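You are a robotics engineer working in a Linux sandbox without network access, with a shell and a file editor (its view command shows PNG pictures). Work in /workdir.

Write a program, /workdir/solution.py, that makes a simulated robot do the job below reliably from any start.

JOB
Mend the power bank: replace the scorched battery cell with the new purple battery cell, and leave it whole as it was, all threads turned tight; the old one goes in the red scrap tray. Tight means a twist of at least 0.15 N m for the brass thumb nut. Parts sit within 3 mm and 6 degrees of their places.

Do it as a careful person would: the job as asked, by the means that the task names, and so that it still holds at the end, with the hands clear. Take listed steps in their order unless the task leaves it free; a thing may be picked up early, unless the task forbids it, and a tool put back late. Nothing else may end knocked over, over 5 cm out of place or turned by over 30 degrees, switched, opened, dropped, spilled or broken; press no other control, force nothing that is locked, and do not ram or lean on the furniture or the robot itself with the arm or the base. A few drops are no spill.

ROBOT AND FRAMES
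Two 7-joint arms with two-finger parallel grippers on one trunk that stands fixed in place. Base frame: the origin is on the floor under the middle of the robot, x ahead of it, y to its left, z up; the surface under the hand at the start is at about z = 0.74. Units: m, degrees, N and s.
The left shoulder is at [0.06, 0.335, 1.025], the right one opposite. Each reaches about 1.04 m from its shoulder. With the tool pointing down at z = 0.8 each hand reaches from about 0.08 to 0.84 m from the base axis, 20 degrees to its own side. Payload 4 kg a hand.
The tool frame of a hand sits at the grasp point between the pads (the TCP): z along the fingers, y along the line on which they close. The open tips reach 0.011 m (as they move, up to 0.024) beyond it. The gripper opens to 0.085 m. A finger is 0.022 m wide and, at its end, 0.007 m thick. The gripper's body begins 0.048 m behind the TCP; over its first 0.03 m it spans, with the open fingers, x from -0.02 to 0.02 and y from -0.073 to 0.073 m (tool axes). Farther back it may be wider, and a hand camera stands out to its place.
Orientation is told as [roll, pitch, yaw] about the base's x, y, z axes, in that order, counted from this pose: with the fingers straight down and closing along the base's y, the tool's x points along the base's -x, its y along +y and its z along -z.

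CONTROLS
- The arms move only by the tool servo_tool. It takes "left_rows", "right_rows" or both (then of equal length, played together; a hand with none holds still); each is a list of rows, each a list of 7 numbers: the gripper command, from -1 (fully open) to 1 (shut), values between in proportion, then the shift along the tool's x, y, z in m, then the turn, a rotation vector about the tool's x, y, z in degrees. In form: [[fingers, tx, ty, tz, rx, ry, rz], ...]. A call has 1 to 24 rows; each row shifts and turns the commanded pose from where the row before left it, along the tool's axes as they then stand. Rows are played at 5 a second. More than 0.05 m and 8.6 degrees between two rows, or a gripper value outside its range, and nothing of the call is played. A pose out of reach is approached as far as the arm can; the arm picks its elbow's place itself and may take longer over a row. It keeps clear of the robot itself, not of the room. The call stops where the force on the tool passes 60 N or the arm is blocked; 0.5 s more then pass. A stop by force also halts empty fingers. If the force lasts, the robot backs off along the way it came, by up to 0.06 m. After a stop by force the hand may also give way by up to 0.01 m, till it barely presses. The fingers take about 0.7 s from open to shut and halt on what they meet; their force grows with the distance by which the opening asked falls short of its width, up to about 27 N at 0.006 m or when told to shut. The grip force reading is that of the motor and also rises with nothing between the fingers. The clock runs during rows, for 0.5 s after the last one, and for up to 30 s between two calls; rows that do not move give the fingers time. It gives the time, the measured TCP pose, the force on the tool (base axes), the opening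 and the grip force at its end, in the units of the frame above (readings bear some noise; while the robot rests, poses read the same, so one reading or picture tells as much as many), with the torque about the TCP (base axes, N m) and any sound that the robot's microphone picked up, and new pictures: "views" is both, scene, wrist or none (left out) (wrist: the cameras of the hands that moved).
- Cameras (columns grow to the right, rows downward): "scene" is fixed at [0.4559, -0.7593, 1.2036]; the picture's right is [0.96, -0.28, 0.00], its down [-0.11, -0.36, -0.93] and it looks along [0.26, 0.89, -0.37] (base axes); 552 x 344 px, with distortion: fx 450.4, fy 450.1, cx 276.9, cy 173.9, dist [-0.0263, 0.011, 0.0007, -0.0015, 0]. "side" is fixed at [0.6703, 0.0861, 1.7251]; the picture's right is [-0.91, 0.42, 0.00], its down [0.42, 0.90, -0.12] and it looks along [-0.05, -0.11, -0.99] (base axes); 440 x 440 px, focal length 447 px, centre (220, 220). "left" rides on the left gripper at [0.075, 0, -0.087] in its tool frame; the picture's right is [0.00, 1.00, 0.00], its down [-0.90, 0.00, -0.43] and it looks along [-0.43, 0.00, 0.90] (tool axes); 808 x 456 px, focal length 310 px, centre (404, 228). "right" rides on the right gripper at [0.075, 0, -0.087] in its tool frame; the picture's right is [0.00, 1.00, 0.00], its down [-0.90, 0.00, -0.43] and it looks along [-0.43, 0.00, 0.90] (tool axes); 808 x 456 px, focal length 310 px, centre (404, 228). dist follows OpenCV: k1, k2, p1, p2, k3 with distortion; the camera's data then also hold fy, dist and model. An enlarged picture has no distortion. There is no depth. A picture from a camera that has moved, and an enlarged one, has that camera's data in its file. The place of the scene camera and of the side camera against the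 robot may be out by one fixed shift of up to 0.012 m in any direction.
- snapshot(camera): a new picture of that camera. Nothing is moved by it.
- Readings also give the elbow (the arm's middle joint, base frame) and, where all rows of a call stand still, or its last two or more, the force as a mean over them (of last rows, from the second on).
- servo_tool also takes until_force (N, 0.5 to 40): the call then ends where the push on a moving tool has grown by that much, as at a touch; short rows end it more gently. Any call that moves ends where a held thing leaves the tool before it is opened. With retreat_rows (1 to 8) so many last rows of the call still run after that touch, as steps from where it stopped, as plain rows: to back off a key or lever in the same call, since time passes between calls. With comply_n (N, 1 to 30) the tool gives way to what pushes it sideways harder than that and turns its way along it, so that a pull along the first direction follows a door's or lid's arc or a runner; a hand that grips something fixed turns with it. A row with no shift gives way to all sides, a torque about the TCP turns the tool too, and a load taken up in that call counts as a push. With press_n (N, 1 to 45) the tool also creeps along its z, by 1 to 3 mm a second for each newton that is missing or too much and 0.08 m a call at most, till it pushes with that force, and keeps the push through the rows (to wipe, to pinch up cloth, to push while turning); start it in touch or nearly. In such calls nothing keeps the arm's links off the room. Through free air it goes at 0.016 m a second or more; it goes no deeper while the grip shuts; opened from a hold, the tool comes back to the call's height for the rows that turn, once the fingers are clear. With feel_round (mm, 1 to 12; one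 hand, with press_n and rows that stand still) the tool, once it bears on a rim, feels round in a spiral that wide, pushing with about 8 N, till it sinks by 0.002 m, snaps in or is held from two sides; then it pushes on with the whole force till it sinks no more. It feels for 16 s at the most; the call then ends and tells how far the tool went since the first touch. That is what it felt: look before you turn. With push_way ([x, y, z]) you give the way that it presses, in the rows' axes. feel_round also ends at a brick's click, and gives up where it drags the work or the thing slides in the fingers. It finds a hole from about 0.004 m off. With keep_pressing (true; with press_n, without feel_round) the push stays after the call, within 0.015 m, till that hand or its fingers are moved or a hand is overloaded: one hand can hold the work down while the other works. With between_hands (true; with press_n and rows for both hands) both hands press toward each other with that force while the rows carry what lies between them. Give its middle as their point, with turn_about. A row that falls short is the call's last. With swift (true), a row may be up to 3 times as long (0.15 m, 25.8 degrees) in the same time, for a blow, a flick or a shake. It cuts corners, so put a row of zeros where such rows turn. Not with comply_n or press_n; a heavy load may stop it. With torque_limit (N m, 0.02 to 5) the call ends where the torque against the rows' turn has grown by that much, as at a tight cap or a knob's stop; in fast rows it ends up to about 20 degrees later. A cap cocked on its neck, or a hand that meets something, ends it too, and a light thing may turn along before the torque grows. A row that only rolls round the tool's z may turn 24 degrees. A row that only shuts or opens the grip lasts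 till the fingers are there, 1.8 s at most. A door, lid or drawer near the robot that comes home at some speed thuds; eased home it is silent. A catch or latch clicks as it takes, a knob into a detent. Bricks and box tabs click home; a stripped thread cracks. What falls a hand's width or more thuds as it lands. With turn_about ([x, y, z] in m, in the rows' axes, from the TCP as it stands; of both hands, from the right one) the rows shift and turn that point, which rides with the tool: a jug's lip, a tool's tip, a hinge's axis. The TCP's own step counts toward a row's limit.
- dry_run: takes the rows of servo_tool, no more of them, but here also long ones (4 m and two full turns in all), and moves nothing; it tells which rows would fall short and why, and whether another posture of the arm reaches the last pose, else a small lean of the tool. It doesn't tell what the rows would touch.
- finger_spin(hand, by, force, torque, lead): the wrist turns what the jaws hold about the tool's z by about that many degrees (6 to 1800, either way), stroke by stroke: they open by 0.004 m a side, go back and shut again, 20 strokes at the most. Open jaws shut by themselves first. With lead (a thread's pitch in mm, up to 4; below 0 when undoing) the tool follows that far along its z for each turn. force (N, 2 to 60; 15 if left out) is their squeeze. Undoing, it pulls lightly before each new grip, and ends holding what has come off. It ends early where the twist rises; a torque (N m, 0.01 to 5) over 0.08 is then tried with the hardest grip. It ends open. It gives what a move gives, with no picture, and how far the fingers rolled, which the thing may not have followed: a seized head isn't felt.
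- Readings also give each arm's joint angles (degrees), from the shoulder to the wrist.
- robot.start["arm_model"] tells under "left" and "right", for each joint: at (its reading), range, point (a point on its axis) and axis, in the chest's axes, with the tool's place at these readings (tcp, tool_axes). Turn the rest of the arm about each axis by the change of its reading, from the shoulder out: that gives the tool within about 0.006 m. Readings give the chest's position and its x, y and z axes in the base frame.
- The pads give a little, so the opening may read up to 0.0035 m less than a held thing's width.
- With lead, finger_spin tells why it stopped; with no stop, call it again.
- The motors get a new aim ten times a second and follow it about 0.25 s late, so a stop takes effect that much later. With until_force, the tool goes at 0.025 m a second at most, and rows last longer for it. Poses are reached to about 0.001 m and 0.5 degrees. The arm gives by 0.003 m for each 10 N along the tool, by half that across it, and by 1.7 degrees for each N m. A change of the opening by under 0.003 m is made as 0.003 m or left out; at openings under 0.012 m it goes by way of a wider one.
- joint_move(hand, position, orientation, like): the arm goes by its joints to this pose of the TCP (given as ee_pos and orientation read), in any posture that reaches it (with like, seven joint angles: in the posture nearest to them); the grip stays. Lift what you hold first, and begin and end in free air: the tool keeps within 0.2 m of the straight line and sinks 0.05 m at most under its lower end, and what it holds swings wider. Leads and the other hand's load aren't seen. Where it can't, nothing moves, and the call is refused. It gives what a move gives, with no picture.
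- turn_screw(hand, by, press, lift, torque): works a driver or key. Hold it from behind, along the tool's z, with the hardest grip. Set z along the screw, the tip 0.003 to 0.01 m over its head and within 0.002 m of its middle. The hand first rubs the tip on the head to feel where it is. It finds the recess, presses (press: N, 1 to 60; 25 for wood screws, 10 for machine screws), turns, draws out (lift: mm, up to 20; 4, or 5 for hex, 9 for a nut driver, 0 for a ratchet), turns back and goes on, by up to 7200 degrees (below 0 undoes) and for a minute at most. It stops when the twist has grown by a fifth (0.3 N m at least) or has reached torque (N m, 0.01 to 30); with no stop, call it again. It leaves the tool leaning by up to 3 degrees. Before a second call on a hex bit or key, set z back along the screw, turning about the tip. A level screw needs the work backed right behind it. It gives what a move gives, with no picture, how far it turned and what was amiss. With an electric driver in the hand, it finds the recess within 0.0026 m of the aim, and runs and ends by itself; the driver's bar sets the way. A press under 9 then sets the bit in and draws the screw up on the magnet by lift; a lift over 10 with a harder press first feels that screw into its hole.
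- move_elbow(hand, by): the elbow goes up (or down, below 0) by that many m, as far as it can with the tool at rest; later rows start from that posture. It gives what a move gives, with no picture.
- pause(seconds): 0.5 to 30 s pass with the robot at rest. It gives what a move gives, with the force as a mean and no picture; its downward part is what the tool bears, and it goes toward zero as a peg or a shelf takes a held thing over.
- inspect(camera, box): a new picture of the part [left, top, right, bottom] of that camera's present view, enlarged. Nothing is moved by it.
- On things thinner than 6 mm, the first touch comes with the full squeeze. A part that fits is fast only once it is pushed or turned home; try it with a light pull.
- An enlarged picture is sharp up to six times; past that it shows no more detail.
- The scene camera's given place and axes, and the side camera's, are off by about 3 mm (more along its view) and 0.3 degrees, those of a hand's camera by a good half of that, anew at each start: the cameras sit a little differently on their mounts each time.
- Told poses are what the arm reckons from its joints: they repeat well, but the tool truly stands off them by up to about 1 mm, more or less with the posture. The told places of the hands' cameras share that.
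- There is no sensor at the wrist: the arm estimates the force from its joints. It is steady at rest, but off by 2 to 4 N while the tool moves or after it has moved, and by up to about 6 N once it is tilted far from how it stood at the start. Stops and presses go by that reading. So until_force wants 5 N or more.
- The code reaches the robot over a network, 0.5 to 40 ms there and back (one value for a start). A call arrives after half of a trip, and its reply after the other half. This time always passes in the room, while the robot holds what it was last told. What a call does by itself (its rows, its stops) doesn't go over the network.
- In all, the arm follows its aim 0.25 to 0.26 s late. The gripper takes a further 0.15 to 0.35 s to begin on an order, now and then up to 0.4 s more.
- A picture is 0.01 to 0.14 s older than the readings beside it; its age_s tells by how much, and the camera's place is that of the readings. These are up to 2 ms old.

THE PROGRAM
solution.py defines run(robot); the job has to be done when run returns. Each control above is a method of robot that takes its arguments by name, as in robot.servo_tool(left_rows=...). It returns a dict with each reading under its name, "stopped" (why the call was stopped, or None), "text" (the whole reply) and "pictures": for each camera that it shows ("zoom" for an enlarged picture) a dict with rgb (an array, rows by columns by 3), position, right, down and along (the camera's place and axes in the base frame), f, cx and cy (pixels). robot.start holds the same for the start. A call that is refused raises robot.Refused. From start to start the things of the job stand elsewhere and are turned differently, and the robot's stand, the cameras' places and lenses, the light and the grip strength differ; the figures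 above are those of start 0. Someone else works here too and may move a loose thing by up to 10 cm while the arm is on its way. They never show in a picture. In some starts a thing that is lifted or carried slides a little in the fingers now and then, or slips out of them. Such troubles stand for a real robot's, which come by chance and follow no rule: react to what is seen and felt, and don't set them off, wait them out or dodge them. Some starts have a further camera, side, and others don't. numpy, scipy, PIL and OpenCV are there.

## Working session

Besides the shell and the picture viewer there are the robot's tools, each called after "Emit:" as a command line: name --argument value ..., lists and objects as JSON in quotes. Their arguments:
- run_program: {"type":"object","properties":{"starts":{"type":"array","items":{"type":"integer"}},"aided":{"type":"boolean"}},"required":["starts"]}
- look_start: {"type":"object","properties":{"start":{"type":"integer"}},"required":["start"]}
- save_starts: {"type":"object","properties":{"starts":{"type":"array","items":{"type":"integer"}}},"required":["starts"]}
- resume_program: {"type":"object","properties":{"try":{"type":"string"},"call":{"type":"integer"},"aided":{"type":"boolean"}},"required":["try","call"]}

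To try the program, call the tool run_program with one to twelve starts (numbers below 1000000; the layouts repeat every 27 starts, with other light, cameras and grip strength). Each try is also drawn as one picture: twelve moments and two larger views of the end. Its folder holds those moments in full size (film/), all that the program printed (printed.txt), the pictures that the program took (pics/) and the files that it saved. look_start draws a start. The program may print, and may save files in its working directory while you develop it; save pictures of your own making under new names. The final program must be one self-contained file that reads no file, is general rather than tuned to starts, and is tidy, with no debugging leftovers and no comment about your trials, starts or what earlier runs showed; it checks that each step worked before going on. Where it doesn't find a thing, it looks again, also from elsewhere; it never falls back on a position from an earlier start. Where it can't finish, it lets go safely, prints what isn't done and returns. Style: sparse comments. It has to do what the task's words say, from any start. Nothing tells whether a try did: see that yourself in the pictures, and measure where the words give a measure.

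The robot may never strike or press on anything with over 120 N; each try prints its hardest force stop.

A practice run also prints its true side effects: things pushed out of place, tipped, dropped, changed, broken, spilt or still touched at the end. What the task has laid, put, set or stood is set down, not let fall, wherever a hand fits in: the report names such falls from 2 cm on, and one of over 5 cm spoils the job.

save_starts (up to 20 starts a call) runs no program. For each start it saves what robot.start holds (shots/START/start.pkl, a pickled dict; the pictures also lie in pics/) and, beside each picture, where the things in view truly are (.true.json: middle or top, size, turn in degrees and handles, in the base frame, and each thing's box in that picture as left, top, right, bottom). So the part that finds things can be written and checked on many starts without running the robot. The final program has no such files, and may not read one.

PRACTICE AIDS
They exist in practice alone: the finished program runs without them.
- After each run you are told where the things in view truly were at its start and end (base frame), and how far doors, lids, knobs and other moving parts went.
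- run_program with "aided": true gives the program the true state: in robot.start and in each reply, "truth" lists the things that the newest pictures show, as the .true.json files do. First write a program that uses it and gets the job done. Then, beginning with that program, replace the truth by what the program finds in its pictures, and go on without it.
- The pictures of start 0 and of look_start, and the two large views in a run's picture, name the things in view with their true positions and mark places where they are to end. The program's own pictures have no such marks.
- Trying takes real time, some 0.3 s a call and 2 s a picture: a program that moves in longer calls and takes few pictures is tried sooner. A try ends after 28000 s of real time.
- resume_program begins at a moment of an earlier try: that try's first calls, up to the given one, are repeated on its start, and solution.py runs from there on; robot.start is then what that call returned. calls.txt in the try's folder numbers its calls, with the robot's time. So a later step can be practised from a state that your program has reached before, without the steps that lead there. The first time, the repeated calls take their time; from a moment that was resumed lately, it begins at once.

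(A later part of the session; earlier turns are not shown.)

```bash
cd /workdir && cat src/c_*.py src/d_*.py
```

```text
# ---------------------------------------------------------------- the things of the job (mm)

SLOTS, PIN_Y, STUD_Y = (-71, 0, 71), 35.5, 121
CELL_Z, CELL_RADIUS, PLATE_Z, DIVIDER_Z = 13.25, 9.3, 4, 22.75
MARK_X, MARK_Y, MARK_Z = -14.5, 13.07, 4.45
NUT_Z, THREAD_LENGTH, PITCH = 39, 5, 0.8


def cell_shape(colour):
    shape = Shape()
    shape.rod((0, -30, 0), (0, 29, 0), CELL_RADIUS, 26)
    shape.hoop((0, -32.8, 0), 3.42, -1)
    shape.hoop((0, -31.9, 0), 8.6, -1)
    shape.hoop((0, -24.35, 0), CELL_RADIUS)
    shape.hoop((0, 31.9, 0), 9.2, 1)
    shape.solid(both(8.9), both(31), both(2.2))
    shape.solid(both(2.2), both(31), both(8.9))
    shape.solid(both(6.4), both(31), both(6.4))
    shape.patch(colour, (-3, 3), (-18, -2, 3, 20, 25), 3)
    if colour == "purple":
        shape.patch("red", (-3, 0, 3), (-28,), 4)
    return shape


def base_shape(filled):
    """The bank's base, with sound cells in the slots named."""
    shape = Shape(1.5)
    shape.box(both(20.07), both(134), (0, PLATE_Z - 0.8), 4)
    for k in (-1, 1):
        shape.box(both(16.87), (k * 105.15, k * 133.8), (0, 35.4), 2)
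        shape.box(both(12.93), (k * PIN_Y - 1.9, k * PIN_Y + 1.9), (0, DIVIDER_Z))
        shape.ring((0, k * PIN_Y, 33.75), 0.88, 8)
        shape.rod((0, k * STUD_Y, 38.5), (0, k * STUD_Y, 46), 2.5, 6)
        shape.solid(both(1.7), (k * STUD_Y - 1.7, k * STUD_Y + 1.7), (0, 49))
        shape.solid(both(0.7), (k * PIN_Y - 0.7, k * PIN_Y + 0.7), (0, 33.75))
        shape.patch("dark", both(9), (k * 111, k * 128), 35.4)
    for slot in SLOTS:
        for i, j in itertools.product((-1, 1), repeat=2):
            shape.box((i * 9.33, i * 11.32), (slot + j * 19.1, slot + j * 31.33), (0, 15.6), 3)
            corner = np.array([MARK_X + i * 0.9, slot - MARK_Y + j * 0.9, MARK_Z])
            shape.line(corner, corner + 2.3 * i * X)
            shape.line(corner, corner + 2.3 * j * Y)
        shape.rect((MARK_X - 0.9, MARK_X + 0.9), (slot + MARK_Y - 3.2, slot + MARK_Y + 3.2), MARK_Z)
        if slot in filled:
            shape.rod((0, slot - 28, CELL_Z), (0, slot + 29, CELL_Z), CELL_RADIUS + 0.1, 24)
            for y, end in ((-31.35, -1), (-24.2, 0), (31.95, 1)):
                shape.hoop((0, slot + y, CELL_Z), CELL_RADIUS + 0.1, end)
            shape.solid(both(8.8), (slot - 31, slot + 31), (0, CELL_Z + 2))
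            shape.solid(both(6.4), (slot - 31, slot + 31), (0, CELL_Z + 6.4))
    return shape


def cover_shape():
    shape = Shape(4)
    shape.box(both(20.1), both(134), (0, 35))
    shape.rect(both(12.8), (0.15, 89.6), 35.6)
    for k in (-1, 1):
        shape.ring((0, k * STUD_Y, 35), 3.25, 10)
    shape.patch("dark", (-11, -1, 11), (3, 87), 35)
    shape.patch("light", both(8), (-20, -55, -90), 35)
    return shape


def retainer_shape():
    shape = Shape(3)
    shape.box(both(12.1), both(102), (0, 6))
    for k in (-1, 1):
        shape.ring((0, k * PIN_Y, 6), 2.42, 16)
    shape.patch("light", both(7), (-92, -75, -55, -20, 20, 55, 75, 92), 6)
    return shape


def board_shape():
    shape = Shape(2)
    shape.box(both(15.1), both(65), (0, 1.6))
    shape.box(both(13.05), both(12.95), (0, 6.6))
    shape.box(both(10.4), (-62.2, -47.9), (0, 5.85))
    for k in (-1, 1):
        shape.ring((0, k * PIN_Y, 1.6), 2.45, 12)
    shape.patch("green", both(9), (-42, -25, 25, 40), 1.6)
    shape.patch("yellow", both(5), (-58, -53), 5.85)
    return shape


def nut_shape():
    shape = Shape(1.6)
    corners = [12.62 * np.array([np.cos(a), np.sin(a), 0]) for a in np.arange(13) * np.pi / 6]
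    for a, b in zip(corners, corners[1:]):
        shape.line(a + 13 * Z, b + 13 * Z)
        shape.line(a + 4.1 * Z, b + 4.1 * Z, 3, a + b)
    shape.ring((0, 0, 13), 2.74)
    shape.solid(both(11.7), both(4), (4.1, 13))
    shape.solid(both(4), both(11.7), (4.1, 13))
    shape.solid(both(8.7), both(8.7), (4.1, 13))
    shape.solid(both(5), both(5), (0, 13))
    shape.patch("yellow", both(6), both(6), 13)
    return shape


def stud_shape():
    """A stud's end as it stands out of the cover, from the cover's top."""
    shape = Shape()
    shape.rod((0, 0, 2), (0, 0, 7.5), 2.5, 10)
    shape.ring((0, 0, 10), 1.55, 16)
    shape.solid(both(1.7), both(1.7), (0, 10))
    return shape


def tray_shape():
    shape = Shape(3)
    for k in (-1, 1):
        shape.line((k * 39.5, -50, 25), (k * 39.5, 50, 25))
        shape.line((-30, k * 59.5, 25), (30, k * 59.5, 25), 2)
        shape.solid((k * 35, k * 39.5), both(59.5), (0, 25))
        shape.solid(both(39.5), (k * 55, k * 59.5), (0, 25))
    shape.patch("red", (-27, 0, 27), (-46, -15, 15, 46), 18)
    return shape


def cradle_shape():
    shape = Shape(2)
    shape.box(both(22), both(30), (0, 3))
    for i, j in itertools.product((-1, 1), repeat=2):
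        shape.solid((i * 8, i * 18), (j * 18, j * 27), (0, 11))
    shape.patch("pink", (-15, 0, 15), (-12, 0, 12), 3)
    return shape


def mat_shape():
    shape = Shape(6)
    shape.box(both(125), both(260), (-5, 0))
    shape.patch("blue", both(110), np.linspace(-245, 245, 9), 0)
    return shape


def tip_reach(gap):
    """How far the fingertips stand beyond the TCP at an opening."""
    return np.sqrt(57.15 ** 2 - (gap / 2 - 4.9) ** 2) - 32.8


@functools.lru_cache(None)
def finger_shape(gap):
    shape, inner, tip = Shape(), gap / 2, tip_reach(gap)
    for k in (-1, 1):
        shape.solid(both(11), (k * inner, k * (inner + 7)), (tip - 38, tip))
        shape.solid(both(8), (k * inner, k * (inner + 12)), (tip - 36, tip - 5))
        shape.solid(both(14), (k * inner, k * (inner + 22)), (tip - 50, tip - 36))
        shape.solid(both(20), (k * (inner / 2 + 5), k * (inner / 2 + 58)), (-85, tip - 47))
    shape.solid(both(20), both(40), (-85, -50))
    return shape


@functools.lru_cache(None)
def hand_points(gap):
    """Points on the fingers, the wrist and the camera, in the tool frame."""
    wrist, camera = block(both(40), both(40), (-250, -85)), block((50, 100), both(62), (-130, -74))
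    return np.vstack([finger_shape(gap).skin(12 * MM), wrist.skin(40 * MM), camera.skin(30 * MM)])


def fingertip_shape(gap):
    """The outline of the open fingertips as the hand's camera sees it."""
    shape, tip = Shape(1), tip_reach(gap) + 0.9
    for k in (-1, 1):
        y = k * (gap / 2 + 0.5)
        shape.line((-7.4, y, tip), (6.4, y, tip))
        shape.line((-11.5, y, tip - 5), (-11.5, y, tip - 33), 2)
        shape.line((10.5, y + k * 6.4, tip - 4), (10.5, y + k * 6.4, tip - 12))
        shape.line((9.5, y + k * 2, tip - 2.15), (9.5, y + k * 6, tip - 2.15), 0.5)
    shape.solid(both(20), both(40), (-85, -50))
    return shape


# ---------------------------------------------------------------- pictures and edge fitting

COLOURS = {  # ranges of hue, saturation and value
    "blue": ((190, 228), (0.28, 1), (0.1, 1)),
    "purple": ((238, 300), (0.18, 1), (0.12, 1)),
    "red": ((-20, 14), (0.45, 1), (0.2, 1)),
    "pink": ((-40, 14), (0.12, 0.45), (0.35, 1)),
    "brown": ((14, 42), (0.3, 1), (0.1, 0.8)),
    "yellow": ((25, 75), (0.3, 1), (0.2, 1)),
    "green": ((100, 180), (0.12, 1), (0.1, 1)),
    "light": ((-40, 320), (0, 0.33), (0.22, 1)),
    "dark": ((-40, 320), (0, 1), (0, 0.5)),
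}


class View:
    """A picture with its camera's pose, and the things known to stand in the way."""

    def __init__(self, picture, camera, blockers=()):
        self.rgb, self.camera, self.blockers = picture["rgb"], camera, list(blockers)
        self.f, self.centre = picture["f"], np.array([picture["cx"], picture["cy"]]) - 0.5
        self.size = np.array(self.rgb.shape[1::-1])
        tone = cv2.GaussianBlur(16 * np.sqrt(self.rgb.astype(np.float32) + 6), (0, 0), 0.8)
        self.gx = cv2.Sobel(tone, -1, 1, 0, scale=1 / 8)
        self.gy = cv2.Sobel(tone, -1, 0, 1, scale=1 / 8)
        self.grain = max(0.25, float(np.median(np.linalg.norm(self.gx[::4, ::4], axis=2))))
        self.hsv = cv2.cvtColor(cv2.GaussianBlur(self.rgb.astype(np.float32) / 255, (0, 0), 1), cv2.COLOR_RGB2HSV)
        self.hsv[..., 0] -= 360 * (self.hsv[..., 0] > 320)
        self._maps = {}

    def project(self, points):
        q = apply(inv(self.camera), points)
        return q[..., :2] / np.maximum(q[..., 2:], 1e-3) * self.f + self.centre

    def pixels(self, points):
        """Rows and columns in a map with a blank border."""
        uv = np.clip(self.project(points) + 1.5, 0, self.size + 1).astype(np.int32)
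        return uv[..., 1], uv[..., 0]

    def scale(self, point):
        """Pixels to the mm at a point."""
        return self.f * MM / max(apply(inv(self.camera), point)[2], 0.03)

    def clear(self, points, others=()):
        uv = self.project(points)
        seen = ((uv > 4) & (uv < self.size - 5)).all(1)
        for shape, T in [*self.blockers, *others]:
            seen &= ~shape.hides(apply(inv(T), points), apply(inv(T), self.camera[:3, 3]), 1.2 * MM)
        return seen

    def edges(self, shape, T, others=(), anywhere=False):
        """The shape's edge points in sight (own frame), their normals in the picture, and which run along y."""
        eye = apply(inv(T), self.camera[:3, 3])
        points, tangents = shape.edges(eye)
        seen = ~shape.hides(points, eye, -0.25 * MM) & (anywhere or self.clear(apply(T, points), others))
        points, tangents = points[seen], tangents[seen]
        t = self.project(apply(T, points + tangents * 1e-4)) - self.project(apply(T, points))
        t /= np.linalg.norm(t, axis=1, keepdims=True) + 1e-12
        return points, np.c_[-t[:, 1], t[:, 0]], np.abs(tangents[:, 1]) > 0.72

    def mask(self, colour):
        if colour not in self._maps:
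            low, high = np.array(COLOURS[colour]).T
            mask = ((self.hsv >= low) & (self.hsv <= high)).all(2)
            if colour == "yellow":
                mask |= self.hsv[..., 2] > 0.9
            self._maps[colour] = np.pad(mask, 1)
        return self._maps[colour]

    def share(self, colour, points):
        return float(self.mask(colour)[self.pixels(points)].mean())

    def colour_match(self, shape, T, others=()):
        """The share of the shape's patches in sight that have their colours; None if none is in sight."""
        shares = []
        for colour, points in shape.patches:
            points = apply(T, points)
            seen = self.clear(points, others)
            if seen.sum() >= 0.4 * len(seen):
                shares.append(self.share(colour, points[seen]))
        return float(np.mean(shares)) if shares else None

    def edge_maps(self, blur):
        """How clearly an edge runs near each pixel, for eight directions."""
        if blur not in self._maps:
            xx, xy, yy = ((a * b).sum(2) for a, b in ((self.gx, self.gx), (self.gx, self.gy), (self.gy, self.gy)))
            maps = []
            for a in np.arange(8) * np.pi / 8:
                across = np.maximum((xx - yy) * np.cos(2 * a) + 2 * xy * np.sin(2 * a), 0)
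                m = across ** 2 / ((xx + yy + 1e-6) * (xx + yy + (4 * self.grain) ** 2))
                m = cv2.dilate(m.astype(np.float32), np.ones((blur, blur), np.uint8))
                maps.append(np.pad(cv2.GaussianBlur(m, (0, 0), 0.4 * blur), 1))
            self._maps[blur] = np.array(maps)
        return self._maps[blur]

    def nearest_edges(self, uv, normals, reach):
        """Offsets along the normals to the best edge within reach, and whether there is one."""
        steps = np.linspace(-reach, reach, 2 * int(2 * reach) + 3)
        along = np.c_[normals[:, 1], -normals[:, 0]]
        across = sideways = 0
        for k in (-1.5, 0, 1.5):
            at = ((uv + k * along)[:, None] + steps[:, None] * normals[:, None]).astype(np.float32)
            gx, gy = (cv2.remap(g, at[..., 0], at[..., 1], cv2.INTER_CUBIC, borderMode=cv2.BORDER_REPLICATE)
                      for g in (self.gx, self.gy))
            across = across + (gx * normals[:, :1, None] + gy * normals[:, 1:, None]) / 3
            sideways = sideways + (gx * along[:, :1, None] + gy * along[:, 1:, None]) / 3
        m, sideways = np.linalg.norm(across, axis=2), np.linalg.norm(sideways, axis=2)
        mid = m[:, 1:-1]
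        peak = (mid > m[:, :-2]) & (mid >= m[:, 2:]) & (mid > 2.5 * self.grain) & (mid > 2 * sideways[:, 1:-1])
        merit = peak * np.sqrt(mid) * np.exp(-0.8 * (steps[1:-1] / reach) ** 2)
        i, best = np.arange(len(uv)), merit.argmax(1) + 1
        a, b, c = m[i, best - 1], m[i, best], m[i, best + 1]
        fraction = np.clip(0.5 * (a - c) / np.minimum(a - 2 * b + c, -1e-6), -0.5, 0.5)
        return steps[best] + fraction * (steps[1] - steps[0]), merit.max(1) > 0


def search(shape, T, view, axis, play, swing, step, others=(), taken=()):
    """The pose that matches edges and colours best, on a grid of shifts across an axis and turns about it."""
    maps = view.edge_maps(2 * int(0.5 * step * view.scale(T[:3, 3]) + 0.3) + 1)
    ticks = step * MM * np.arange(-(play // step), play // step + 1)
    grid = np.array(list(itertools.product(ticks, ticks))) @ np.delete(np.eye(3), np.abs(axis).argmax(), 0)
    moves = (grid @ T[:3, :3].T)[:, None]
    bias = -0.04 * np.linalg.norm(grid, axis=1) / (play * MM)
    for point in taken:
        bias -= np.linalg.norm((T[:3, 3] + moves[:, 0] - point)[:, :2], axis=1) < 15 * MM
    stride = np.degrees(1.3 * step * MM / np.linalg.norm(shape.marks[:, 0], axis=1).max())
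    wide, best = play > 30, (-np.inf, T)
    for angle in np.linspace(-swing, swing, 2 * int(np.ceil(swing / stride)) + 1):
        turned = T @ turn(axis, angle)
        points, normals, lengthwise = view.edges(shape, turned, others, wide)
        direction = np.round(np.arctan2(normals[:, 1], normals[:, 0]) / np.pi * 8).astype(int) % 8
        score = bias - 0.02 * abs(angle) / max(swing, 1)
        for group in map(np.flatnonzero, (lengthwise, ~lengthwise)):
            if len(group) > 3:
                group = group[::1 + len(group) // (36 if wide else 120)]
                score = score + maps[(direction[group], *view.pixels(apply(turned, points[group]) + moves))].mean(1) / 2
        for colour, points in shape.patches:
            points = apply(turned, points)
            points = points if wide else points[view.clear(points, others)]
            if len(points):
                score = score + view.mask(colour)[view.pixels(points + moves)].mean(1) * 0.6 / len(shape.patches)
        if score.max() > best[0]:
            best = score.max(), T @ pose(grid[score.argmax()]) @ turn(axis, angle)
    return best[1]


def refine(shape, T, views, slack, others=(), anchor=None):
    """Fit the pose to the nearest edges. Returns it with the share of edge points that were met."""
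    anchor = T if anchor is None else anchor
    for reach in (1.6, 1.1, 0.7, 0.5, 0.5):
        matches, groups, hits = [], [], []
        for view in views:
            points, normals, lengthwise = view.edges(shape, T, others)
            if len(points):
                scale = view.scale(apply(T, points).mean(0))
                uv = view.project(apply(T, points))
                offset, found = view.nearest_edges(uv, normals, max(1.5, reach * scale))
                target = (uv * normals).sum(1) + offset
                matches.append((view, points[found], normals[found], target[found], max(0.45, 0.2 * reach * scale)))
                groups += list(lengthwise)
                hits += list(found)
        if sum(hits) < 10:
            return T, 0.0

        def misfit(P):
            return np.concatenate([((v.project(apply(P, p)) * n).sum(1) - t) / s for v, p, n, t, s in matches])

        for _ in range(4):
            r = misfit(T)
            J = np.array([(misfit(T @ twist(1e-6 * e)) - r) / 1e-6 for e in np.eye(6)]).T
            w = 0.25 / (1 + (r / 1.5) ** 2) ** 2
            away = untwist(inv(anchor) @ T)
            T = T @ twist(-np.linalg.solve((J.T * w) @ J + np.diag(slack ** -2.0), (J.T * w) @ r + away / slack ** 2))
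    groups, hits = np.array(groups), np.array(hits)
    hits[hits] = np.abs(misfit(T)) < 2.5
    return T, min(hits[group].sum() / max(group.sum(), 8) for group in (groups, ~groups))


def fit(shape, T, views, play, swing, slack, axis=Z, others=(), taken=()):
    """Find a shape within play (mm) and swing (degrees) of a pose. Returns its pose and a score from 0 to 1."""
    step = np.clip(play / 10, 0.7, 4)
    while True:
        T = search(shape, T, views[0], axis, play, swing, step, others, taken)
        if step < 1.1:
            break
        play, step = 1.6 * step, max(0.7, step / 2.5)
        swing = min(swing, np.degrees(1.3 * play * MM / np.linalg.norm(shape.marks[:, 0], axis=1).max()))
    T, met = refine(shape, T, views, slack, others)
    colours = views[0].colour_match(shape, T, others)
    return T, met if colours is None else min(met, 1.5 * colours ** 2)
```

```bash
cd /workdir && cat src/e_*.py src/f_*.py
```

```text
# ---------------------------------------------------------------- hands

ARM_LENGTH, HAND_LENGTH = 0.73, 0.3095
WORKING_YAWS = (62, 298)  # the wrist's roll ends near a yaw of 0, so the hands turn by way of 180
WIDE_OPEN = 85


def tool_pose(position, yaw, lean=(0, 0, 0)):
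    return pose(position, Rotation.from_rotvec(lean).as_matrix()) @ turn(Z, yaw) @ DOWN


def attitude(T):
    """A tool's yaw (0 to 360) and its lean (a rotation vector)."""
    axis = np.cross(-Z, T[:3, 2])
    lean = axis * np.arccos(np.clip(-T[2, 2], -1, 1)) / max(np.linalg.norm(axis), 1e-9)
    return yaw_of(Rotation.from_rotvec(-lean).as_matrix() @ T[:3, :3]) % 360, lean


def tips_on(T, yaw, lean, gap):
    """The tool pose that sets the lowest edge of the fingertips on a point."""
    edge = np.sign(lean) * (7 + 4 * np.sin(np.radians(abs(lean))))
    return T @ turn(Z, yaw) @ DOWN @ turn(Y, lean) @ shift(x=edge, z=-tip_reach(gap))


class Hand:
    def __init__(self, robot, name):
        self.robot, self.name, self.side = robot, name, 1 if name == "left" else -1
        self.shoulder = np.array([0.06, 0.335 * self.side, 1.025])
        self.easy_yaw = 180 - 20 * self.side
        self.load = self.grip = self.held = self.other = None
        self.bracing = False
        self.read(robot.start)
        self.aim, self.opening = self.pose, WIDE_OPEN
        picture = robot.start["pictures"][name]
        axes = Rotation.from_matrix(np.array([picture[k] for k in ("right", "down", "along")]).T).as_matrix()
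        self.mount = inv(self.pose) @ pose(picture["position"], axes)

    def read(self, reply):
        axes = Rotation.from_euler("xyz", reply[self.name + "_orientation"], degrees=True).as_matrix()
        self.pose = pose(reply[self.name + "_ee_pos"], axes) @ DOWN
        self.gap = reply[self.name + "_finger_gap"] / MM
        self.force = np.array(reply[self.name + "_force"])
        self.roll = reply[self.name + "_joint angles"][6]
        self.stopped = reply["stopped"]
        if self.load:
            if self.gap < self.grip.width - 4:
                lost, self.load = self.load, None
                self.aim, lost.astray = self.pose, True
                raise Setback(f"the {lost.name} slipped from the fingers")
            self.load.pose = self.pose @ self.held

    def call(self, control, **arguments):
        try:
            reply = getattr(self.robot, control)(**arguments)
        except self.robot.Refused as refusal:
            self.aim = self.pose
            raise Setback(f"{control} was refused: {refusal}") from None
        self.read(reply)
        if self.stopped or "out of reach" in reply["text"] or control in ("joint_move", "finger_spin"):
            self.aim = self.pose
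        return reply

    def stretch(self, T, offsets=0):
        """How far the wrist is from the shoulder."""
        return np.linalg.norm(T[:3, 3] + offsets - HAND_LENGTH * T[:3, 2] - self.shoulder, axis=-1)

    def can_work_at(self, T, offsets=0):
        return (WORKING_YAWS[0] < attitude(T)[0] < WORKING_YAWS[1]) & (self.stretch(raised(T, 55), offsets) < ARM_LENGTH)

    def yaw(self):
        """The tool's yaw, counted on past 0 and 360 as the wrist has rolled."""
        by_roll = self.easy_yaw - self.side * self.roll
        return by_roll + wrap(attitude(self.aim)[0] - by_roll)

    def way(self, start, end, fractions):
        (yaw0, lean0), (yaw1, lean1) = attitude(start), attitude(end)
        if abs(wrap(yaw1 - yaw0)) < 5:
            yaw0 = yaw1 + wrap(yaw0 - yaw1)
        elif start is self.aim:
            yaw0 = self.yaw()
        return [tool_pose(start[:3, 3] + s * (end - start)[:3, 3], yaw0 + s * (yaw1 - yaw0), lean0 + s * (lean1 - lean0))
                for s in fractions]

    def play(self, poses, **options):
        """Go through poses. Returns whether the arm ran to the end."""
        for i in range(0, len(poses), 24):
            rows = []
            for T in poses[i:i + 24]:
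                step, self.aim = untwist(inv(self.aim) @ T), T
                rows.append([float(v) for v in (1 - 2 * self.opening / WIDE_OPEN, *step[:3], *np.degrees(step[3:]))])
            self.call("servo_tool", **{self.name + "_rows": rows}, **options)
            if self.stopped:
                return False
        return True

    def move(self, *waypoints, stride=None):
        poses, start, stride = [], self.aim, stride or (28 if self.load else 45)
        for end in waypoints:
            fine = self.way(start, end, np.linspace(0, 1, 9))
            turned = sum(np.degrees(np.linalg.norm(untwist(inv(a) @ b)[3:])) for a, b in zip(fine, fine[1:]))
            n = int(np.ceil(max(distance(start, end) / stride, turned / 8)))
            steps = np.r_[0.4, np.ones(n), 0.3]
            if distance(start, end) > 0.2 or turned > 0.1:
                poses += self.way(start, end, np.cumsum(steps) / steps.sum())
                start = end
        if not self.play(poses):
            raise Setback(f"the {self.name} arm was stopped: {self.stopped}")

    def rise(self, mm, stride=None):
        self.move(raised(self.aim, mm), stride=stride)

    def settle(self, target, degrees=0.4):
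        """Move to a pose and work off the steady part of what the readings say is left."""
        self.move(target)
        for gain in (0.8, 0.5, 0.35):
            error = np.clip(untwist(inv(self.pose) @ target), -spread(8, 3), spread(8, 3))
            error[3:] *= np.degrees(np.abs(error[3:])) > (0.4, 0.4, degrees)
            if np.linalg.norm(error[:2]) < 0.4 * MM and not error[3:].any():
                break
            self.play([self.aim @ twist(gain * error)] * 2)
            self.aim = target
        if distance(self.pose, target) > 4:
            raise Setback(f"the {self.name} hand does not reach its place")

    def feel(self, target, force=6):
        """Creep straight toward a pose. Returns whether something was touched on the way."""
        length = distance(self.aim, target)
        left = np.r_[np.arange(length - 5, 10, -5), np.arange(min(length - 1, 10), 0, -2), 0]
        return not self.play(self.way(self.aim, target, 1 - left / max(length, 1e-6)), until_force=force)

    def lower(self, target, force=6):
        """Go down till the hand bears on something. Returns how far (mm) it stays above the target."""
        self.feel(raised(target, -2 - 0.6 * force), force)
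        return height_over(self.pose, target)

    def open(self, opening):
        self.load = None
        if opening != self.opening:
            self.opening = opening
            self.play([self.aim])

    def shut(self):
        self.opening = 0
        self.play([self.aim])

    def take(self, part, grip):
        self.load, self.grip, self.held = part, grip, inv(grip.tool)
        part.seated = False

    def twirl(self, degrees, pitch=0, **options):
        """Turn about the tool's axis, clockwise from above, following a thread. Returns whether it ran freely."""
        n = int(np.ceil(abs(degrees) / 16))
        return self.play([self.aim @ shift(z=pitch * a / 360) @ turn(Z, a) for a in np.linspace(0, degrees, n + 1)[1:]],
                         **options)

    def body(self):
        things = [(finger_shape(round(self.gap)), self.pose)]
        return things + ([(self.load.shape, self.load.pose)] if self.load else [])

    def look(self, point=None, size=None):
        """A picture from the hand's camera, enlarged round a point so that size (mm) fits in."""
        if point is None:
            picture = self.robot.snapshot(camera=self.name)["pictures"][self.name]
        else:
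            wide = self.robot.start["pictures"][self.name]
            q = apply(inv(self.pose @ self.mount), point)
            frame = np.array(wide["rgb"].shape[1::-1])
            half = frame / 2 * np.clip(wide["f"] * size * MM / q[2] / frame[1], 0.18, 1)
            centre = np.clip(q[:2] / q[2] * wide["f"] + (wide["cx"], wide["cy"]), half, frame - half)
            box = [int(round(v)) for v in (*(centre - half), *(centre + half))]
            picture = self.robot.inspect(camera=self.name, box=box)["pictures"]["zoom"]
        return View(picture, self.pose @ self.mount, self.body()[:1] + self.other.body())

    def calibrate(self):
        """Correct the camera's place on the hand by where it sees the open fingertips."""
        self.open(WIDE_OPEN)
        view = self.look(apply(self.pose, -8 * MM * X), 80)
        view.camera, view.blockers = self.mount, []
        shape = fingertip_shape(self.gap)
        fits = [fit(shape, pose(self.mount[:3, 2] * depth * MM), [view], 5, 0, spread(4, 0.15))
                for depth in np.arange(-6, 7, 1.5)]
        T, score = max(fits, key=lambda result: result[1])
        if score > 0.8:
            self.mount = inv(T) @ self.mount
        return score > 0.8


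# ---------------------------------------------------------------- things and ways to grip them

Grip = collections.namedtuple("Grip", "cost hand tool width opening")  # tool: the TCP in the part's frame


class Thing:
    def __init__(self, name, shape, symmetry=180):
        self.name, self.shape, self.symmetry = name, shape, symmetry
        self.pose = self.seat = None
        self.seated = self.astray = False
        self.rest_z = -shape.bounds()[0][2] / MM
        self.span = 2 * np.linalg.norm(shape.bounds()[1][:2]) / MM

    def outline(self):
        return block(*(np.array(self.shape.bounds()).T / MM))

    def tidy(self, T, up=Z):
        return T


class Part(Thing):
    """A thing that comes off the bank.

    seat: its pose in the bank's frame; travel: how far above that it first meets the bank;
    pinch: the point between the pads; room: how far the fingers may go below that point.
    """

    yaws, leans, along = (90, 270), (0, -5, 5, -10, 10), 0

    def __init__(self, name, shape, seat, travel, width, pinch_z, room, symmetry=360):
        super().__init__(name, shape, symmetry)
        self.seat, self.travel, self.width, self.pinch_z, self.room = seat, travel, width, pinch_z, room
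        self.opening, self.seated = width + 11, True

    def tool(self, yaw, lean=0, roll=0, along=None, width=None, opening=None):
        """The TCP in the part's frame, leant about the line of closing and rolled about the part's y."""
        a, r = np.radians([abs(lean), abs(roll)])
        aside = 5.5 * min(1, abs(lean) / 40)
        room = (self.room - ((opening or self.opening) / 2 + 7) * np.sin(r)) / np.cos(r)
        depth = min(5.5, (room - (11 - aside) * np.sin(a)) / np.cos(a))
        return (shift(y=self.along if along is None else along, z=self.pinch_z) @ turn(Y, roll) @ turn(Z, yaw) @ DOWN
                @ turn(Y, lean) @ shift(x=np.sign(lean) * aside, z=depth - tip_reach(width or self.width)))

    def grips(self, hands):
        return [Grip(0.3 * abs(lean) + 0.5 * (yaw == 90), hand, self.tool(yaw, lean), self.width, self.opening)
                for hand in hands for yaw in self.yaws for lean in self.leans]

    def awkward_grips(self, hands):
        return self.grips(hands)

    def is_home(self, T):
        """Whether a pose in the bank's frame is the seat."""
        return distance(T, self.seat) < 3 and abs(yaw_of(inv(self.seat) @ T)) < 4 and tilt_of(T) < 2.5


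class Board(Part):
    yaws, leans = (0, 180), (0, -4, 4)


class Nut(Part):
    yaws, leans, untouched = range(0, 360, 30), (0,), True

    def grips(self, hands):
        grips = [Grip(0, hand, self.tool(yaw), self.width, self.opening) for hand in hands for yaw in self.yaws]
        return [g._replace(cost=abs(attitude(self.pose @ g.tool)[0] - 180) / 60) for g in grips]

    def is_home(self, T):
        return distance(T, self.seat) < THREAD_LENGTH + 2


class Cell(Part):
    LENGTH = 64

    def __init__(self, name, colour):
        super().__init__(name, cell_shape(colour), None, 19, 18.4, 0, 7.6)
        self.seated, self.rest_z, self.opening = False, CELL_RADIUS, 28

    def grips(self, hands, leans=(0, -6, 6, -12, 12, -18, 18, -24, 24)):
        return [Grip(0.1 * abs(lean), hand, self.tool(yaw, lean), self.width, self.opening)
                for hand in hands for yaw in self.yaws for lean in leans]

    def awkward_grips(self, hands):
        """Grips for a cell that lies far off or close to something."""
        grips = []
        for hand, yaw, lean in itertools.product(hands, (0, 90, 180, 270), range(-24, 55, 6)):
            if yaw in self.yaws:
                grips += [Grip(0.1 * abs(lean) + 0.2 * abs(roll) + 0.2 * abs(along) + 0.6 * (28 - opening), hand,
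                               self.tool(yaw, lean, roll, along, opening=opening), self.width, opening)
                          for roll in (0, -7, 7, -13, 13) for along in (0, -12, 12) for opening in (28, 24)]
            else:
                grips += [Grip(2 + 0.1 * abs(lean) + 0.6 * (76 - opening), hand,
                               self.tool(yaw, lean, width=self.LENGTH), self.LENGTH, opening) for opening in (76, 72)]
        return grips

    def tidy(self, T, up=Z):
        """The same pose, rolled about the cell's axis so that its z points up."""
        up = T[:3, :3].T @ up
        return T @ turn(Y, np.degrees(np.arctan2(up[0], up[2])))
```

```bash
cd /workdir && cat src/g_*.py src/z_*.py
```

```text
# ---------------------------------------------------------------- the bench: what is where, and how to get about

SURE = 0.5  # the score from which a fit counts
LYING, LOOSE = spread((8, 8, 2.5), (0.3, 0.3, 8)), spread((8, 8, 4), (4, 4, 8))
MAP_HALF = 480
SURVEY = [(0, 0), (130, -130), (0, -230), (0, 230), (130, 130), (-110, 0), (250, -60), (130, -330), (130, 330)]


class Bench:
    def __init__(self, robot):
        self.robot = robot
        self.hands = self.left, self.right = Hand(robot, "left"), Hand(robot, "right")
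        self.left.other, self.right.other = self.right, self.left
        self.mat, self.tray = Thing("mat", mat_shape()), Thing("tray", tray_shape())
        self.mat.rest_z, self.mat.symmetry = 0, 30
        self.bank, self.cradle = Thing("bank", base_shape(SLOTS)), Thing("cradle", cradle_shape())
        self.cover = Part("cover", cover_shape(), shift(z=PLATE_Z), 33, 40, 20, 5.5)
        self.cover.along = 12
        self.board = Board("board", board_shape(), shift(z=DIVIDER_Z + 6), 5, 26, 4, 1.8)
        self.retainer = Part("retainer", retainer_shape(), shift(z=DIVIDER_Z), 11, 24, 3, 2.6, 180)
        self.nuts = [Nut("nut", nut_shape(), shift(y=k * STUD_Y, z=NUT_Z), 5.5, 24.4, 8.5, 5.5, 30) for k in (-1, 1)]
        self.old_cell, self.new_cell = Cell("scorched cell", "brown"), Cell("new cell", "purple")
        self.parts = [self.cover, self.retainer, self.board, *self.nuts, self.old_cell, self.new_cell]
        self.filled, self.spots, self.blocked, self.last_survey = SLOTS, {}, [], None

    # ------------------------------------------------------------ room

    def obstacles(self, *but):
        things = [self.bank, self.tray, self.cradle, *self.parts]
        held = [hand.load for hand in self.hands]
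        return [t for t in things if t.pose is not None and not t.astray and t not in but and t not in held]

    def room(self, points, *but):
        """How close (mm) points come to the things on the bench."""
        return min(t.shape.gap_to(apply(inv(t.pose), points)).min() for t in self.obstacles(*but)) / MM

    def room_behind(self, points, part):
        """The same for the leaflet, which leans back behind the mat and may stand right behind a part."""
        q = apply(inv(self.mat.pose), points)
        foot = max(0.165, apply(inv(self.mat.pose) @ part.pose, part.shape.skin())[:, 0].max() + 4 * MM)
        return (foot + 0.35 * q[:, 2] - q[:, 0]).min() / MM

    def travel(self, hand, target):
        """Take a hand to a pose, as low as it can pass over everything."""
        if not hand.other.bracing and not hand.other.load:
            self.retire(hand.other)
        self.cross(hand, target)

    def passing_height(self, hand, start, end):
        points = hand_points(round(hand.gap))
        if hand.load:
            points = np.vstack([points, apply(hand.held, hand.load.shape.skin())])
        n = 3 + int(distance(start, end) / 8 + abs(attitude(start)[0] - attitude(end)[0]) / 4)
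        poses = np.array(hand.way(start, end, np.linspace(0, 1, n)))
        poses[:, 2, 3] = 0
        swept = np.vstack([apply(T, points) for T in poses])
        height = MAT_Z + 29 * MM - swept[:, 2].min()
        for thing in self.obstacles():
            flat = apply(inv(levelled(thing.pose)), swept)[:, :2]
            for low, high in thing.shape.solids:
                over = ((flat > low[:2] - 7 * MM) & (flat < high[:2] + 7 * MM)).all(1)
                if over.any():
                    top = apply(thing.pose, list(itertools.product(*zip(low, high))))[:, 2].max()
                    height = max(height, top + (4 if hand.load else 8) * MM - swept[over, 2].min())
        return height

    def cross(self, hand, target):
        height = self.passing_height(hand, hand.aim, target)
        hand.move(at_least(hand.aim, height))
        hand.move(at_least(target, height), target)

    def rest_pose(self, hand):
        return tool_pose((0.44, 0.4 * hand.side, 0.98), 180)

    def retire(self, hand):
        if distance(hand.aim, self.rest_pose(hand)) > 20:
            self.cross(hand, self.rest_pose(hand))

    # ------------------------------------------------------------ finding things

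    def outermost(self, thing):
        """The closed bank is known by its cover."""
        return self.cover if thing is self.bank and self.cover.seated else thing

    def in_the_way(self, thing, T):
        """What may hide a thing that stands at a pose."""
        things = self.obstacles(thing) + [hand.load for hand in self.hands if hand.load not in (None, thing)]
        if thing is not self.outermost(self.bank):
            return [(t.shape, t.pose) for t in things]
        bank, on_it = (T, self.parts) if thing is self.bank else (T @ inv(thing.seat), self.nuts)
        return ([(t.shape, t.pose) for t in things if t is not self.bank and not t.seated]
                + [(p.shape, bank @ p.seat) for p in on_it if p.seated])

    def place_bank(self, T):
        self.bank.pose = T
        for part in self.parts:
            if part.seated:
                part.pose = T @ part.seat

    def rested(self, thing, T):
        """A seen pose, set exactly on what bears the thing where that is plain."""
        on_mat = self.mat.pose is None or (np.abs((inv(self.mat.pose) @ T)[:2, 3]) < (0.127, 0.262)).all()
        z = thing.pose[2, 3] if thing.seated else (MAT_Z if on_mat else TABLE_Z) + thing.rest_z * MM
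        if thing in (self.mat, self.bank) or (abs(T[2, 3] - z) < 3 * MM and tilt_of(T) < 3):
            return level(*T[:2, 3], z, yaw_of(T))
        return T

    def note(self, thing, T):
        if thing is self.outermost(self.bank):
            self.place_bank(self.rested(self.bank, T if thing is self.bank else T @ inv(thing.seat)))
        else:
            thing.pose = self.rested(thing, thing.tidy(T))
        thing.astray = False

    def sight(self, thing, views, guess=None):
        """Look for a thing close to where it is thought to be. Returns its pose as the camera has it, or None."""
        shown = self.outermost(thing)
        guess = shown.pose if guess is None else guess
        loose = isinstance(shown, Cell) or shown.astray or tilt_of(guess) > 2
        T, score = fit(shown.shape, guess, views, 9, 15 if shown.span < 80 else 4, LOOSE if loose else LYING,
                       others=self.in_the_way(shown, guess))
        if score < SURE:
            return None
        self.note(shown, T)
        return T if shown is thing else T @ inv(shown.seat)

    def expect(self, thing, views):
        T = self.sight(thing, views)
        if T is None:
            raise Setback(f"the {thing.name} is not where it was")
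        return T

    def survey(self, point, height=0.33):
        """A picture from high above a point, with the hand that took it."""
        hand = min((h for h in self.hands if not h.load and not h.bracing),
                   key=lambda h: np.linalg.norm(point - h.shoulder))
        outward = np.cross(point - hand.shoulder, Z)
        for lean in np.radians(np.arange(12, 60, 4)):
            T = tool_pose((0, 0, 0), 180, lean * outward / np.linalg.norm(outward))
            T[:3, 3] = np.r_[point[:2], MAT_Z] - apply(T @ hand.mount, (0, -0.2 * height, height))
            if hand.stretch(T) < ARM_LENGTH - 0.02:
                break
        if self.last_survey is None or self.last_survey[0] is not hand.aim or distance(hand.aim, T) > 60:
            self.travel(hand, T)
            hand.open(WIDE_OPEN)
            self.last_survey = hand.aim, hand.look()
        return hand, self.last_survey[1]

    def find(self, thing, needed=True):
        """Look for a thing all over the bench, from one place after another."""
        thing, self.spots = self.outermost(thing), {}
        middle = level(0.65, 0, MAT_Z) if self.mat.pose is None else self.mat.pose
        points = [apply(middle, np.r_[p, 0] * MM) for p in SURVEY[:None if needed else 3]]
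        if thing.pose is not None:
            points.insert(0, thing.pose[:3, 3])
        heights = [thing.seat[2, 3] / MM if thing.seated else thing.rest_z]
        if thing.astray and thing.seat is not None:
            heights += [thing.seat[2, 3] / MM + k * thing.travel for k in (0, 0.5, 1)]
        taken = [nut.pose[:3, 3] for nut in self.nuts if nut is not thing and thing in self.nuts]
        if thing is self.new_cell:
            taken = [apply(self.bank.pose, (0, (slot + y) * MM, 0)) for slot in self.filled for y in (-20, 0, 20)]
        yaw = 0 if thing.pose is None else yaw_of(thing.pose)
        for point in points:
            view = self.survey(point)[1]
            for z in heights:
                guess = level(*point[:2], MAT_Z + z * MM, yaw)
                T = fit(thing.shape, guess, [view], 270, thing.symmetry / 2, LYING, taken=taken)[0]
                if (view.colour_match(thing.shape, T) or 0) > 0.55 and self.confirm(thing, T):
                    return
        if needed:
            raise Failed(f"the {thing.name} is nowhere to be seen")

    def confirm(self, thing, T):
        """Take a closer look at what may be the thing."""
        hand, view = self.survey(T[:3, 3])
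        T = fit(thing.shape, T, [view], 20, 5, LYING)[0]
        if self.sight(thing, [hand.look(T[:3, 3], thing.span + 30) if thing.span < 150 else view], T) is None:
            return False
        if thing.seat is not None and not thing.seated:
            thing.seated = thing.is_home(inv(self.bank.pose) @ thing.pose)
        return True

    # ------------------------------------------------------------ places on the mat

    def room_map(self, shapes):
        """Signed distances from the shapes' footprints, on a mm grid round the mat's middle."""
        free = np.ones((2 * MAP_HALF, 2 * MAP_HALF), np.uint8)
        for shape, T in shapes:
            corners = apply(inv(self.mat.pose) @ T, shape.corners())[:, 1::-1] / MM + MAP_HALF
            cv2.fillConvexPoly(free, cv2.convexHull(corners.astype(np.int32)), 0)
        return cv2.distanceTransform(free, cv2.DIST_L2, 3) - cv2.distanceTransform(1 - free, cv2.DIST_L2, 3)

    def places(self, part, grips, finger_map, part_map):
        """Rows of merit, x, y and yaw for places on the mat where a part can be handled with these grips."""
        grid = np.array([(x, y) for x in range(-114, 115, 4) for y in range(-248, 249, 8)])
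        low, high = np.array(part.shape.bounds()) / MM
        overhang = np.r_[-4, np.clip(high[1] - 60, -4, 25), 0]
        footing = np.array(list(itertools.product(*zip(low + overhang, high - overhang)))) * MM
        area = np.array([(x, y, 0) for x in np.linspace(low[0], high[0], 3)
                         for y in np.linspace(low[1], high[1], 3 + int(high[1] / 8))]) * MM
        now, rows = inv(self.mat.pose) @ part.pose, []
        for yaw in range(0, 360, 45):
            T = turn(Z, yaw) @ shift(z=part.rest_z)
            spots = grid[(np.abs(grid) + np.abs(apply(T, footing))[:, :2].max(0) / MM < (125, 260)).all(1)]
            for grip in grips:
                spots = spots[grip.hand.can_work_at(self.mat.pose @ T @ grip.tool, spots @ self.mat.pose[:3, :2].T * MM)]
            fingers = np.vstack([apply(T @ grip.tool, hand_points(grip.opening)) for grip in grips])
            merit = -0.025 * np.linalg.norm(spots - now[:2, 3] / MM, axis=1) - 0.015 * abs(wrap(yaw - yaw_of(now)))
            for points, room in ((fingers[fingers[:, 2] < 42 * MM], finger_map), (apply(T, area), part_map)):
                cells = np.unique(np.round(points[:, :2] / MM).astype(int), axis=0) + spots[:, None] + MAP_HALF
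                gap = room[cells[..., 0], cells[..., 1]].min(1)
                merit += np.minimum(gap, 13) - 4 * np.maximum(4 - gap, 0)
            rows.append(np.c_[merit, spots, np.full(len(spots), yaw)])
        return np.vstack(rows)

    def on_mat(self, part, row):
        return self.mat.pose @ shift(row[1], row[2], part.rest_z) @ turn(Z, row[3])

    def finger_zone(self, grip, T):
        """The room that the open fingers take at a part."""
        tip, half = tip_reach(grip.width), grip.opening / 2 + 13
        return block(both(14), both(half), (tip - 60, tip)), T @ grip.tool

    def surroundings(self, *but):
        things = [(t.outline(), t.pose) for t in self.obstacles(*but)] + self.blocked
        zones = [(block(both(36), both(140), (0, 50)), self.bank.pose)] + [zone for _, zone in self.spots.values()]
        if self.new_cell in self.obstacles(*but):
            zones.append((block(both(30), both(40), both(20)), self.new_cell.pose))
        return things, zones

    def arrange(self, parts, things, zones, breadth=9):
        """Places for several parts at once: their total merit, and each one's pose and finger zone."""
        if not parts:
            return 0, {}
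        part, choices, maps = parts[0], {}, (self.room_map(things), self.room_map(things + zones))
        for hand, yaw in itertools.product(self.hands, (180,) if part in self.nuts else (90, 180, 270)):
            grips = [g for g in part.grips([hand]) if hand.can_work_at(part.pose @ g.tool)
                     and abs(attitude(part.pose @ g.tool)[0] - yaw) < 45
                     and (part not in self.nuts or hand is self.worker_for(part))]
            for grip in sorted(grips, key=lambda g: g.cost)[:1]:
                rows = self.places(part, [grip], *maps)
                for row in rows[np.argsort(rows[:, 0])[-400:]] - (grip.cost, 0, 0, 0):
                    region = row[1] // 60, row[2] // 80, row[3] % 180
                    choices[region] = max(choices.get(region, (row, grip)), (row, grip), key=lambda c: c[0][0])
        best = -np.inf, {}
        for row, grip in sorted(choices.values(), key=lambda c: -c[0][0])[:breadth]:
            T = self.on_mat(part, row)
            zone = self.finger_zone(grip, T)
            total, rest = self.arrange(parts[1:], things + [(part.outline(), T)], zones + [zone], max(1, breadth // 3))
            if row[0] + total > best[0]:
                best = row[0] + total, {part: (T, zone), **rest}
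        return best

    def worker_for(self, nut):
        return self.left if nut.seat[1, 3] > 0 else self.right


# ================================================================ DEV ONLY
import pickle as _pickle, time as _time, traceback as _tb
np.set_printoptions(precision=2, suppress=True, linewidth=220)
_LOG = open("log.txt", "w")
_S = dict(t=0, calls=0, pics=0, truth=[], job=None, fits=[], rec=0)
def _log(*a): print(f"[{_S['calls']:4d} {_S['t']:6.1f}]", *a, file=_LOG, flush=True)
def _sh(T): return np.r_[T[:3, 3] * 1000, Rotation.from_matrix(T[:3, :3]).as_euler("xyz", degrees=True)].round(2)
def _name(shape):
    j = _S["job"]
    for t in [j.mat, j.bank, j.tray, j.cradle, *j.parts]:
        if t.shape is shape: return t.name
    return "?"
_call0 = Hand.call
def _call(self, control, **kw):
    _S["calls"] += 1
    read = self.read
    def spy(reply):
        _S["t"] = reply["time"]
        if True:
            n = self.name
            _log("  ", n[0].upper(), control[:6], len(kw.get(n + "_rows", [])), {k: v for k, v in kw.items() if k in ("until_force", "by")} or "",
                 np.array(reply[n + "_ee_pos"]) * 1000, reply[n + "_orientation"], "F", reply[n + "_force"], "gap", round(reply[n + "_finger_gap"] * 1000, 1),
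                 "q7", reply[n + "_joint angles"][6], (reply["stopped"] or "")[:160].replace("the force on the tool changed by as much as was asked", "TOUCH").split("TOUCH")[0] + ("TOUCH" if "as much as was asked" in (reply["stopped"] or "") else ""),
                 reply.get("sound") or "", reply.get("fingers rolled") or "", "OOR" if "out of reach" in reply["text"] else "")
            extra = [l for l in reply["text"].split("\n") if not l.startswith(("left_", "right_", "time", "chest", "stopped", "fingers rolled", "strokes", "truth", "left joints allow", "right joints allow"))]
            if extra: _log("      text:", " | ".join(extra)[:400])
        read(reply)
    self.read = spy
    try: return _call0(self, control, **kw)
    finally: del self.read
Hand.call = _call
_look0 = Hand.look
def _look(self, *a, **k):
    v = _look0(self, *a, **k); v.index = _S["pics"]; v.truth = _S["truth"]; return v
Hand.look = _look
_KEY = {"mat": "blue work mat", "bank": "power bank", "tray": "red scrap tray", "cradle": "cell cradle", "cover": "power bank cover", "retainer": "cell retainer",
        "board": "charge board", "nut": "brass thumb nut", "scorched cell": "scorched battery cell", "new cell": "purple battery cell"}
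_fit0 = fit
def fit(shape, T, views, play, swing, slack, axis=Z, others=(), taken=()):
    t0 = _time.process_time()
    R, score = _fit0(shape, T, views, play, swing, slack, axis, others, taken)
    name, tr = _name(shape), ""
    if name != "?":
        low, high = shape.bounds(); c = apply(R, (low + high) / 2)
        ts = [t for t in views[0].truth if t["name"] == _KEY[name]]
        if ts:
            t = min(ts, key=lambda t: np.linalg.norm(t["centre"] - c))
            tr = f"ERR {((c - t['centre']) * 1000).round(1)} yaw {(yaw_of(R) - t['yaw']) % 180 - 90:.1f} tilt {t.get('tilt')}"
    if name != "?" or score > 0.8: _log(f"fit#{len(_S['fits'])}", name, "pic", [v.index for v in views], "play", play, f"score {score:.2f}", _sh(R), "moved", _sh(inv(T) @ R), tr, f"{_time.process_time() - t0:.1f}s")
    pack = lambda things: [(_name(s), s.solids, P) for s, P in things]
    _S["fits"].append(dict(name=name, T0=T, T=R, score=score, play=play, swing=swing, slack=slack, others=pack(others), taken=taken, filled=_S["job"].filled,
                           views=[(v.index, v.camera, pack(v.blockers)) for v in views]))
    _pickle.dump(_S["fits"], open("fits.pkl", "wb"))
    return R, score
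def _trace(cls, *names):
    for n in names:
        def make(n, f):
            def g(self, *a, **k):
                _log(">>", n, *[x.name for x in a if hasattr(x, "name")])
                t0 = _time.process_time()
                try: r = f(self, *a, **k)
                except (Setback, Failed) as e:
                    _log("!!", n, e); raise
                if n == "choose_grip" and r[1] is not None: _log("   grip", round(r[0], 1), r[1].hand.name, _sh(r[1].tool), r[1].opening)
                if n == "plan_places": _log("   spots", {p.name: _sh(s[0])[[0, 1, 5]] for p, s in self.spots.items()}, f"{_time.process_time() - t0:.1f}s")
                if n in ("off_seat", "press_cell", "lower"): _log("   ->", n, np.round(r, 2))
                if n == "stud_offset": _log("   ->", n, _sh(r)[:2])
                if n == "line_up": _log("   held", _sh(inv(a[0].held)), "nominal", _sh(a[0].grip.tool), "tool", _sh(r))
                return r
            return g
        setattr(cls, n, make(n, getattr(cls, n)))
_trace(Job, "get_ready", "review", "recover", "unscrew", "screw_on", "take_off", "put_on", "find_scorched_cell", "press_bank", "pull_cell", "scrap_cell", "load_cell",
       "choose_grip", "close_on", "set_down", "plan_places", "park", "line_up", "bring_home", "off_seat", "press_cell", "stud_offset", "find", "stand_back")
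_trace(Hand, "lower", "calibrate")
_init0 = Job.__init__
def _init(self, robot):
    _init0(self, robot); _S["job"] = self
Job.__init__ = _init
_run0 = run
class _Spy:
    def __init__(s, r): s._r = r
    def __getattr__(s, n):
        f = getattr(s._r, n)
        if n not in ("snapshot", "inspect"): return f
        def g(**k):
            reply = f(**k); _S["calls"] += 1; _S["pics"] += 1; _S["truth"] = reply.get("truth") or []
            return reply
        return g
def run(robot):
    try: _run0(_Spy(robot))
    except Exception:
        _log(_tb.format_exc()); print("CRASH", _tb.format_exc()[-300:])
```

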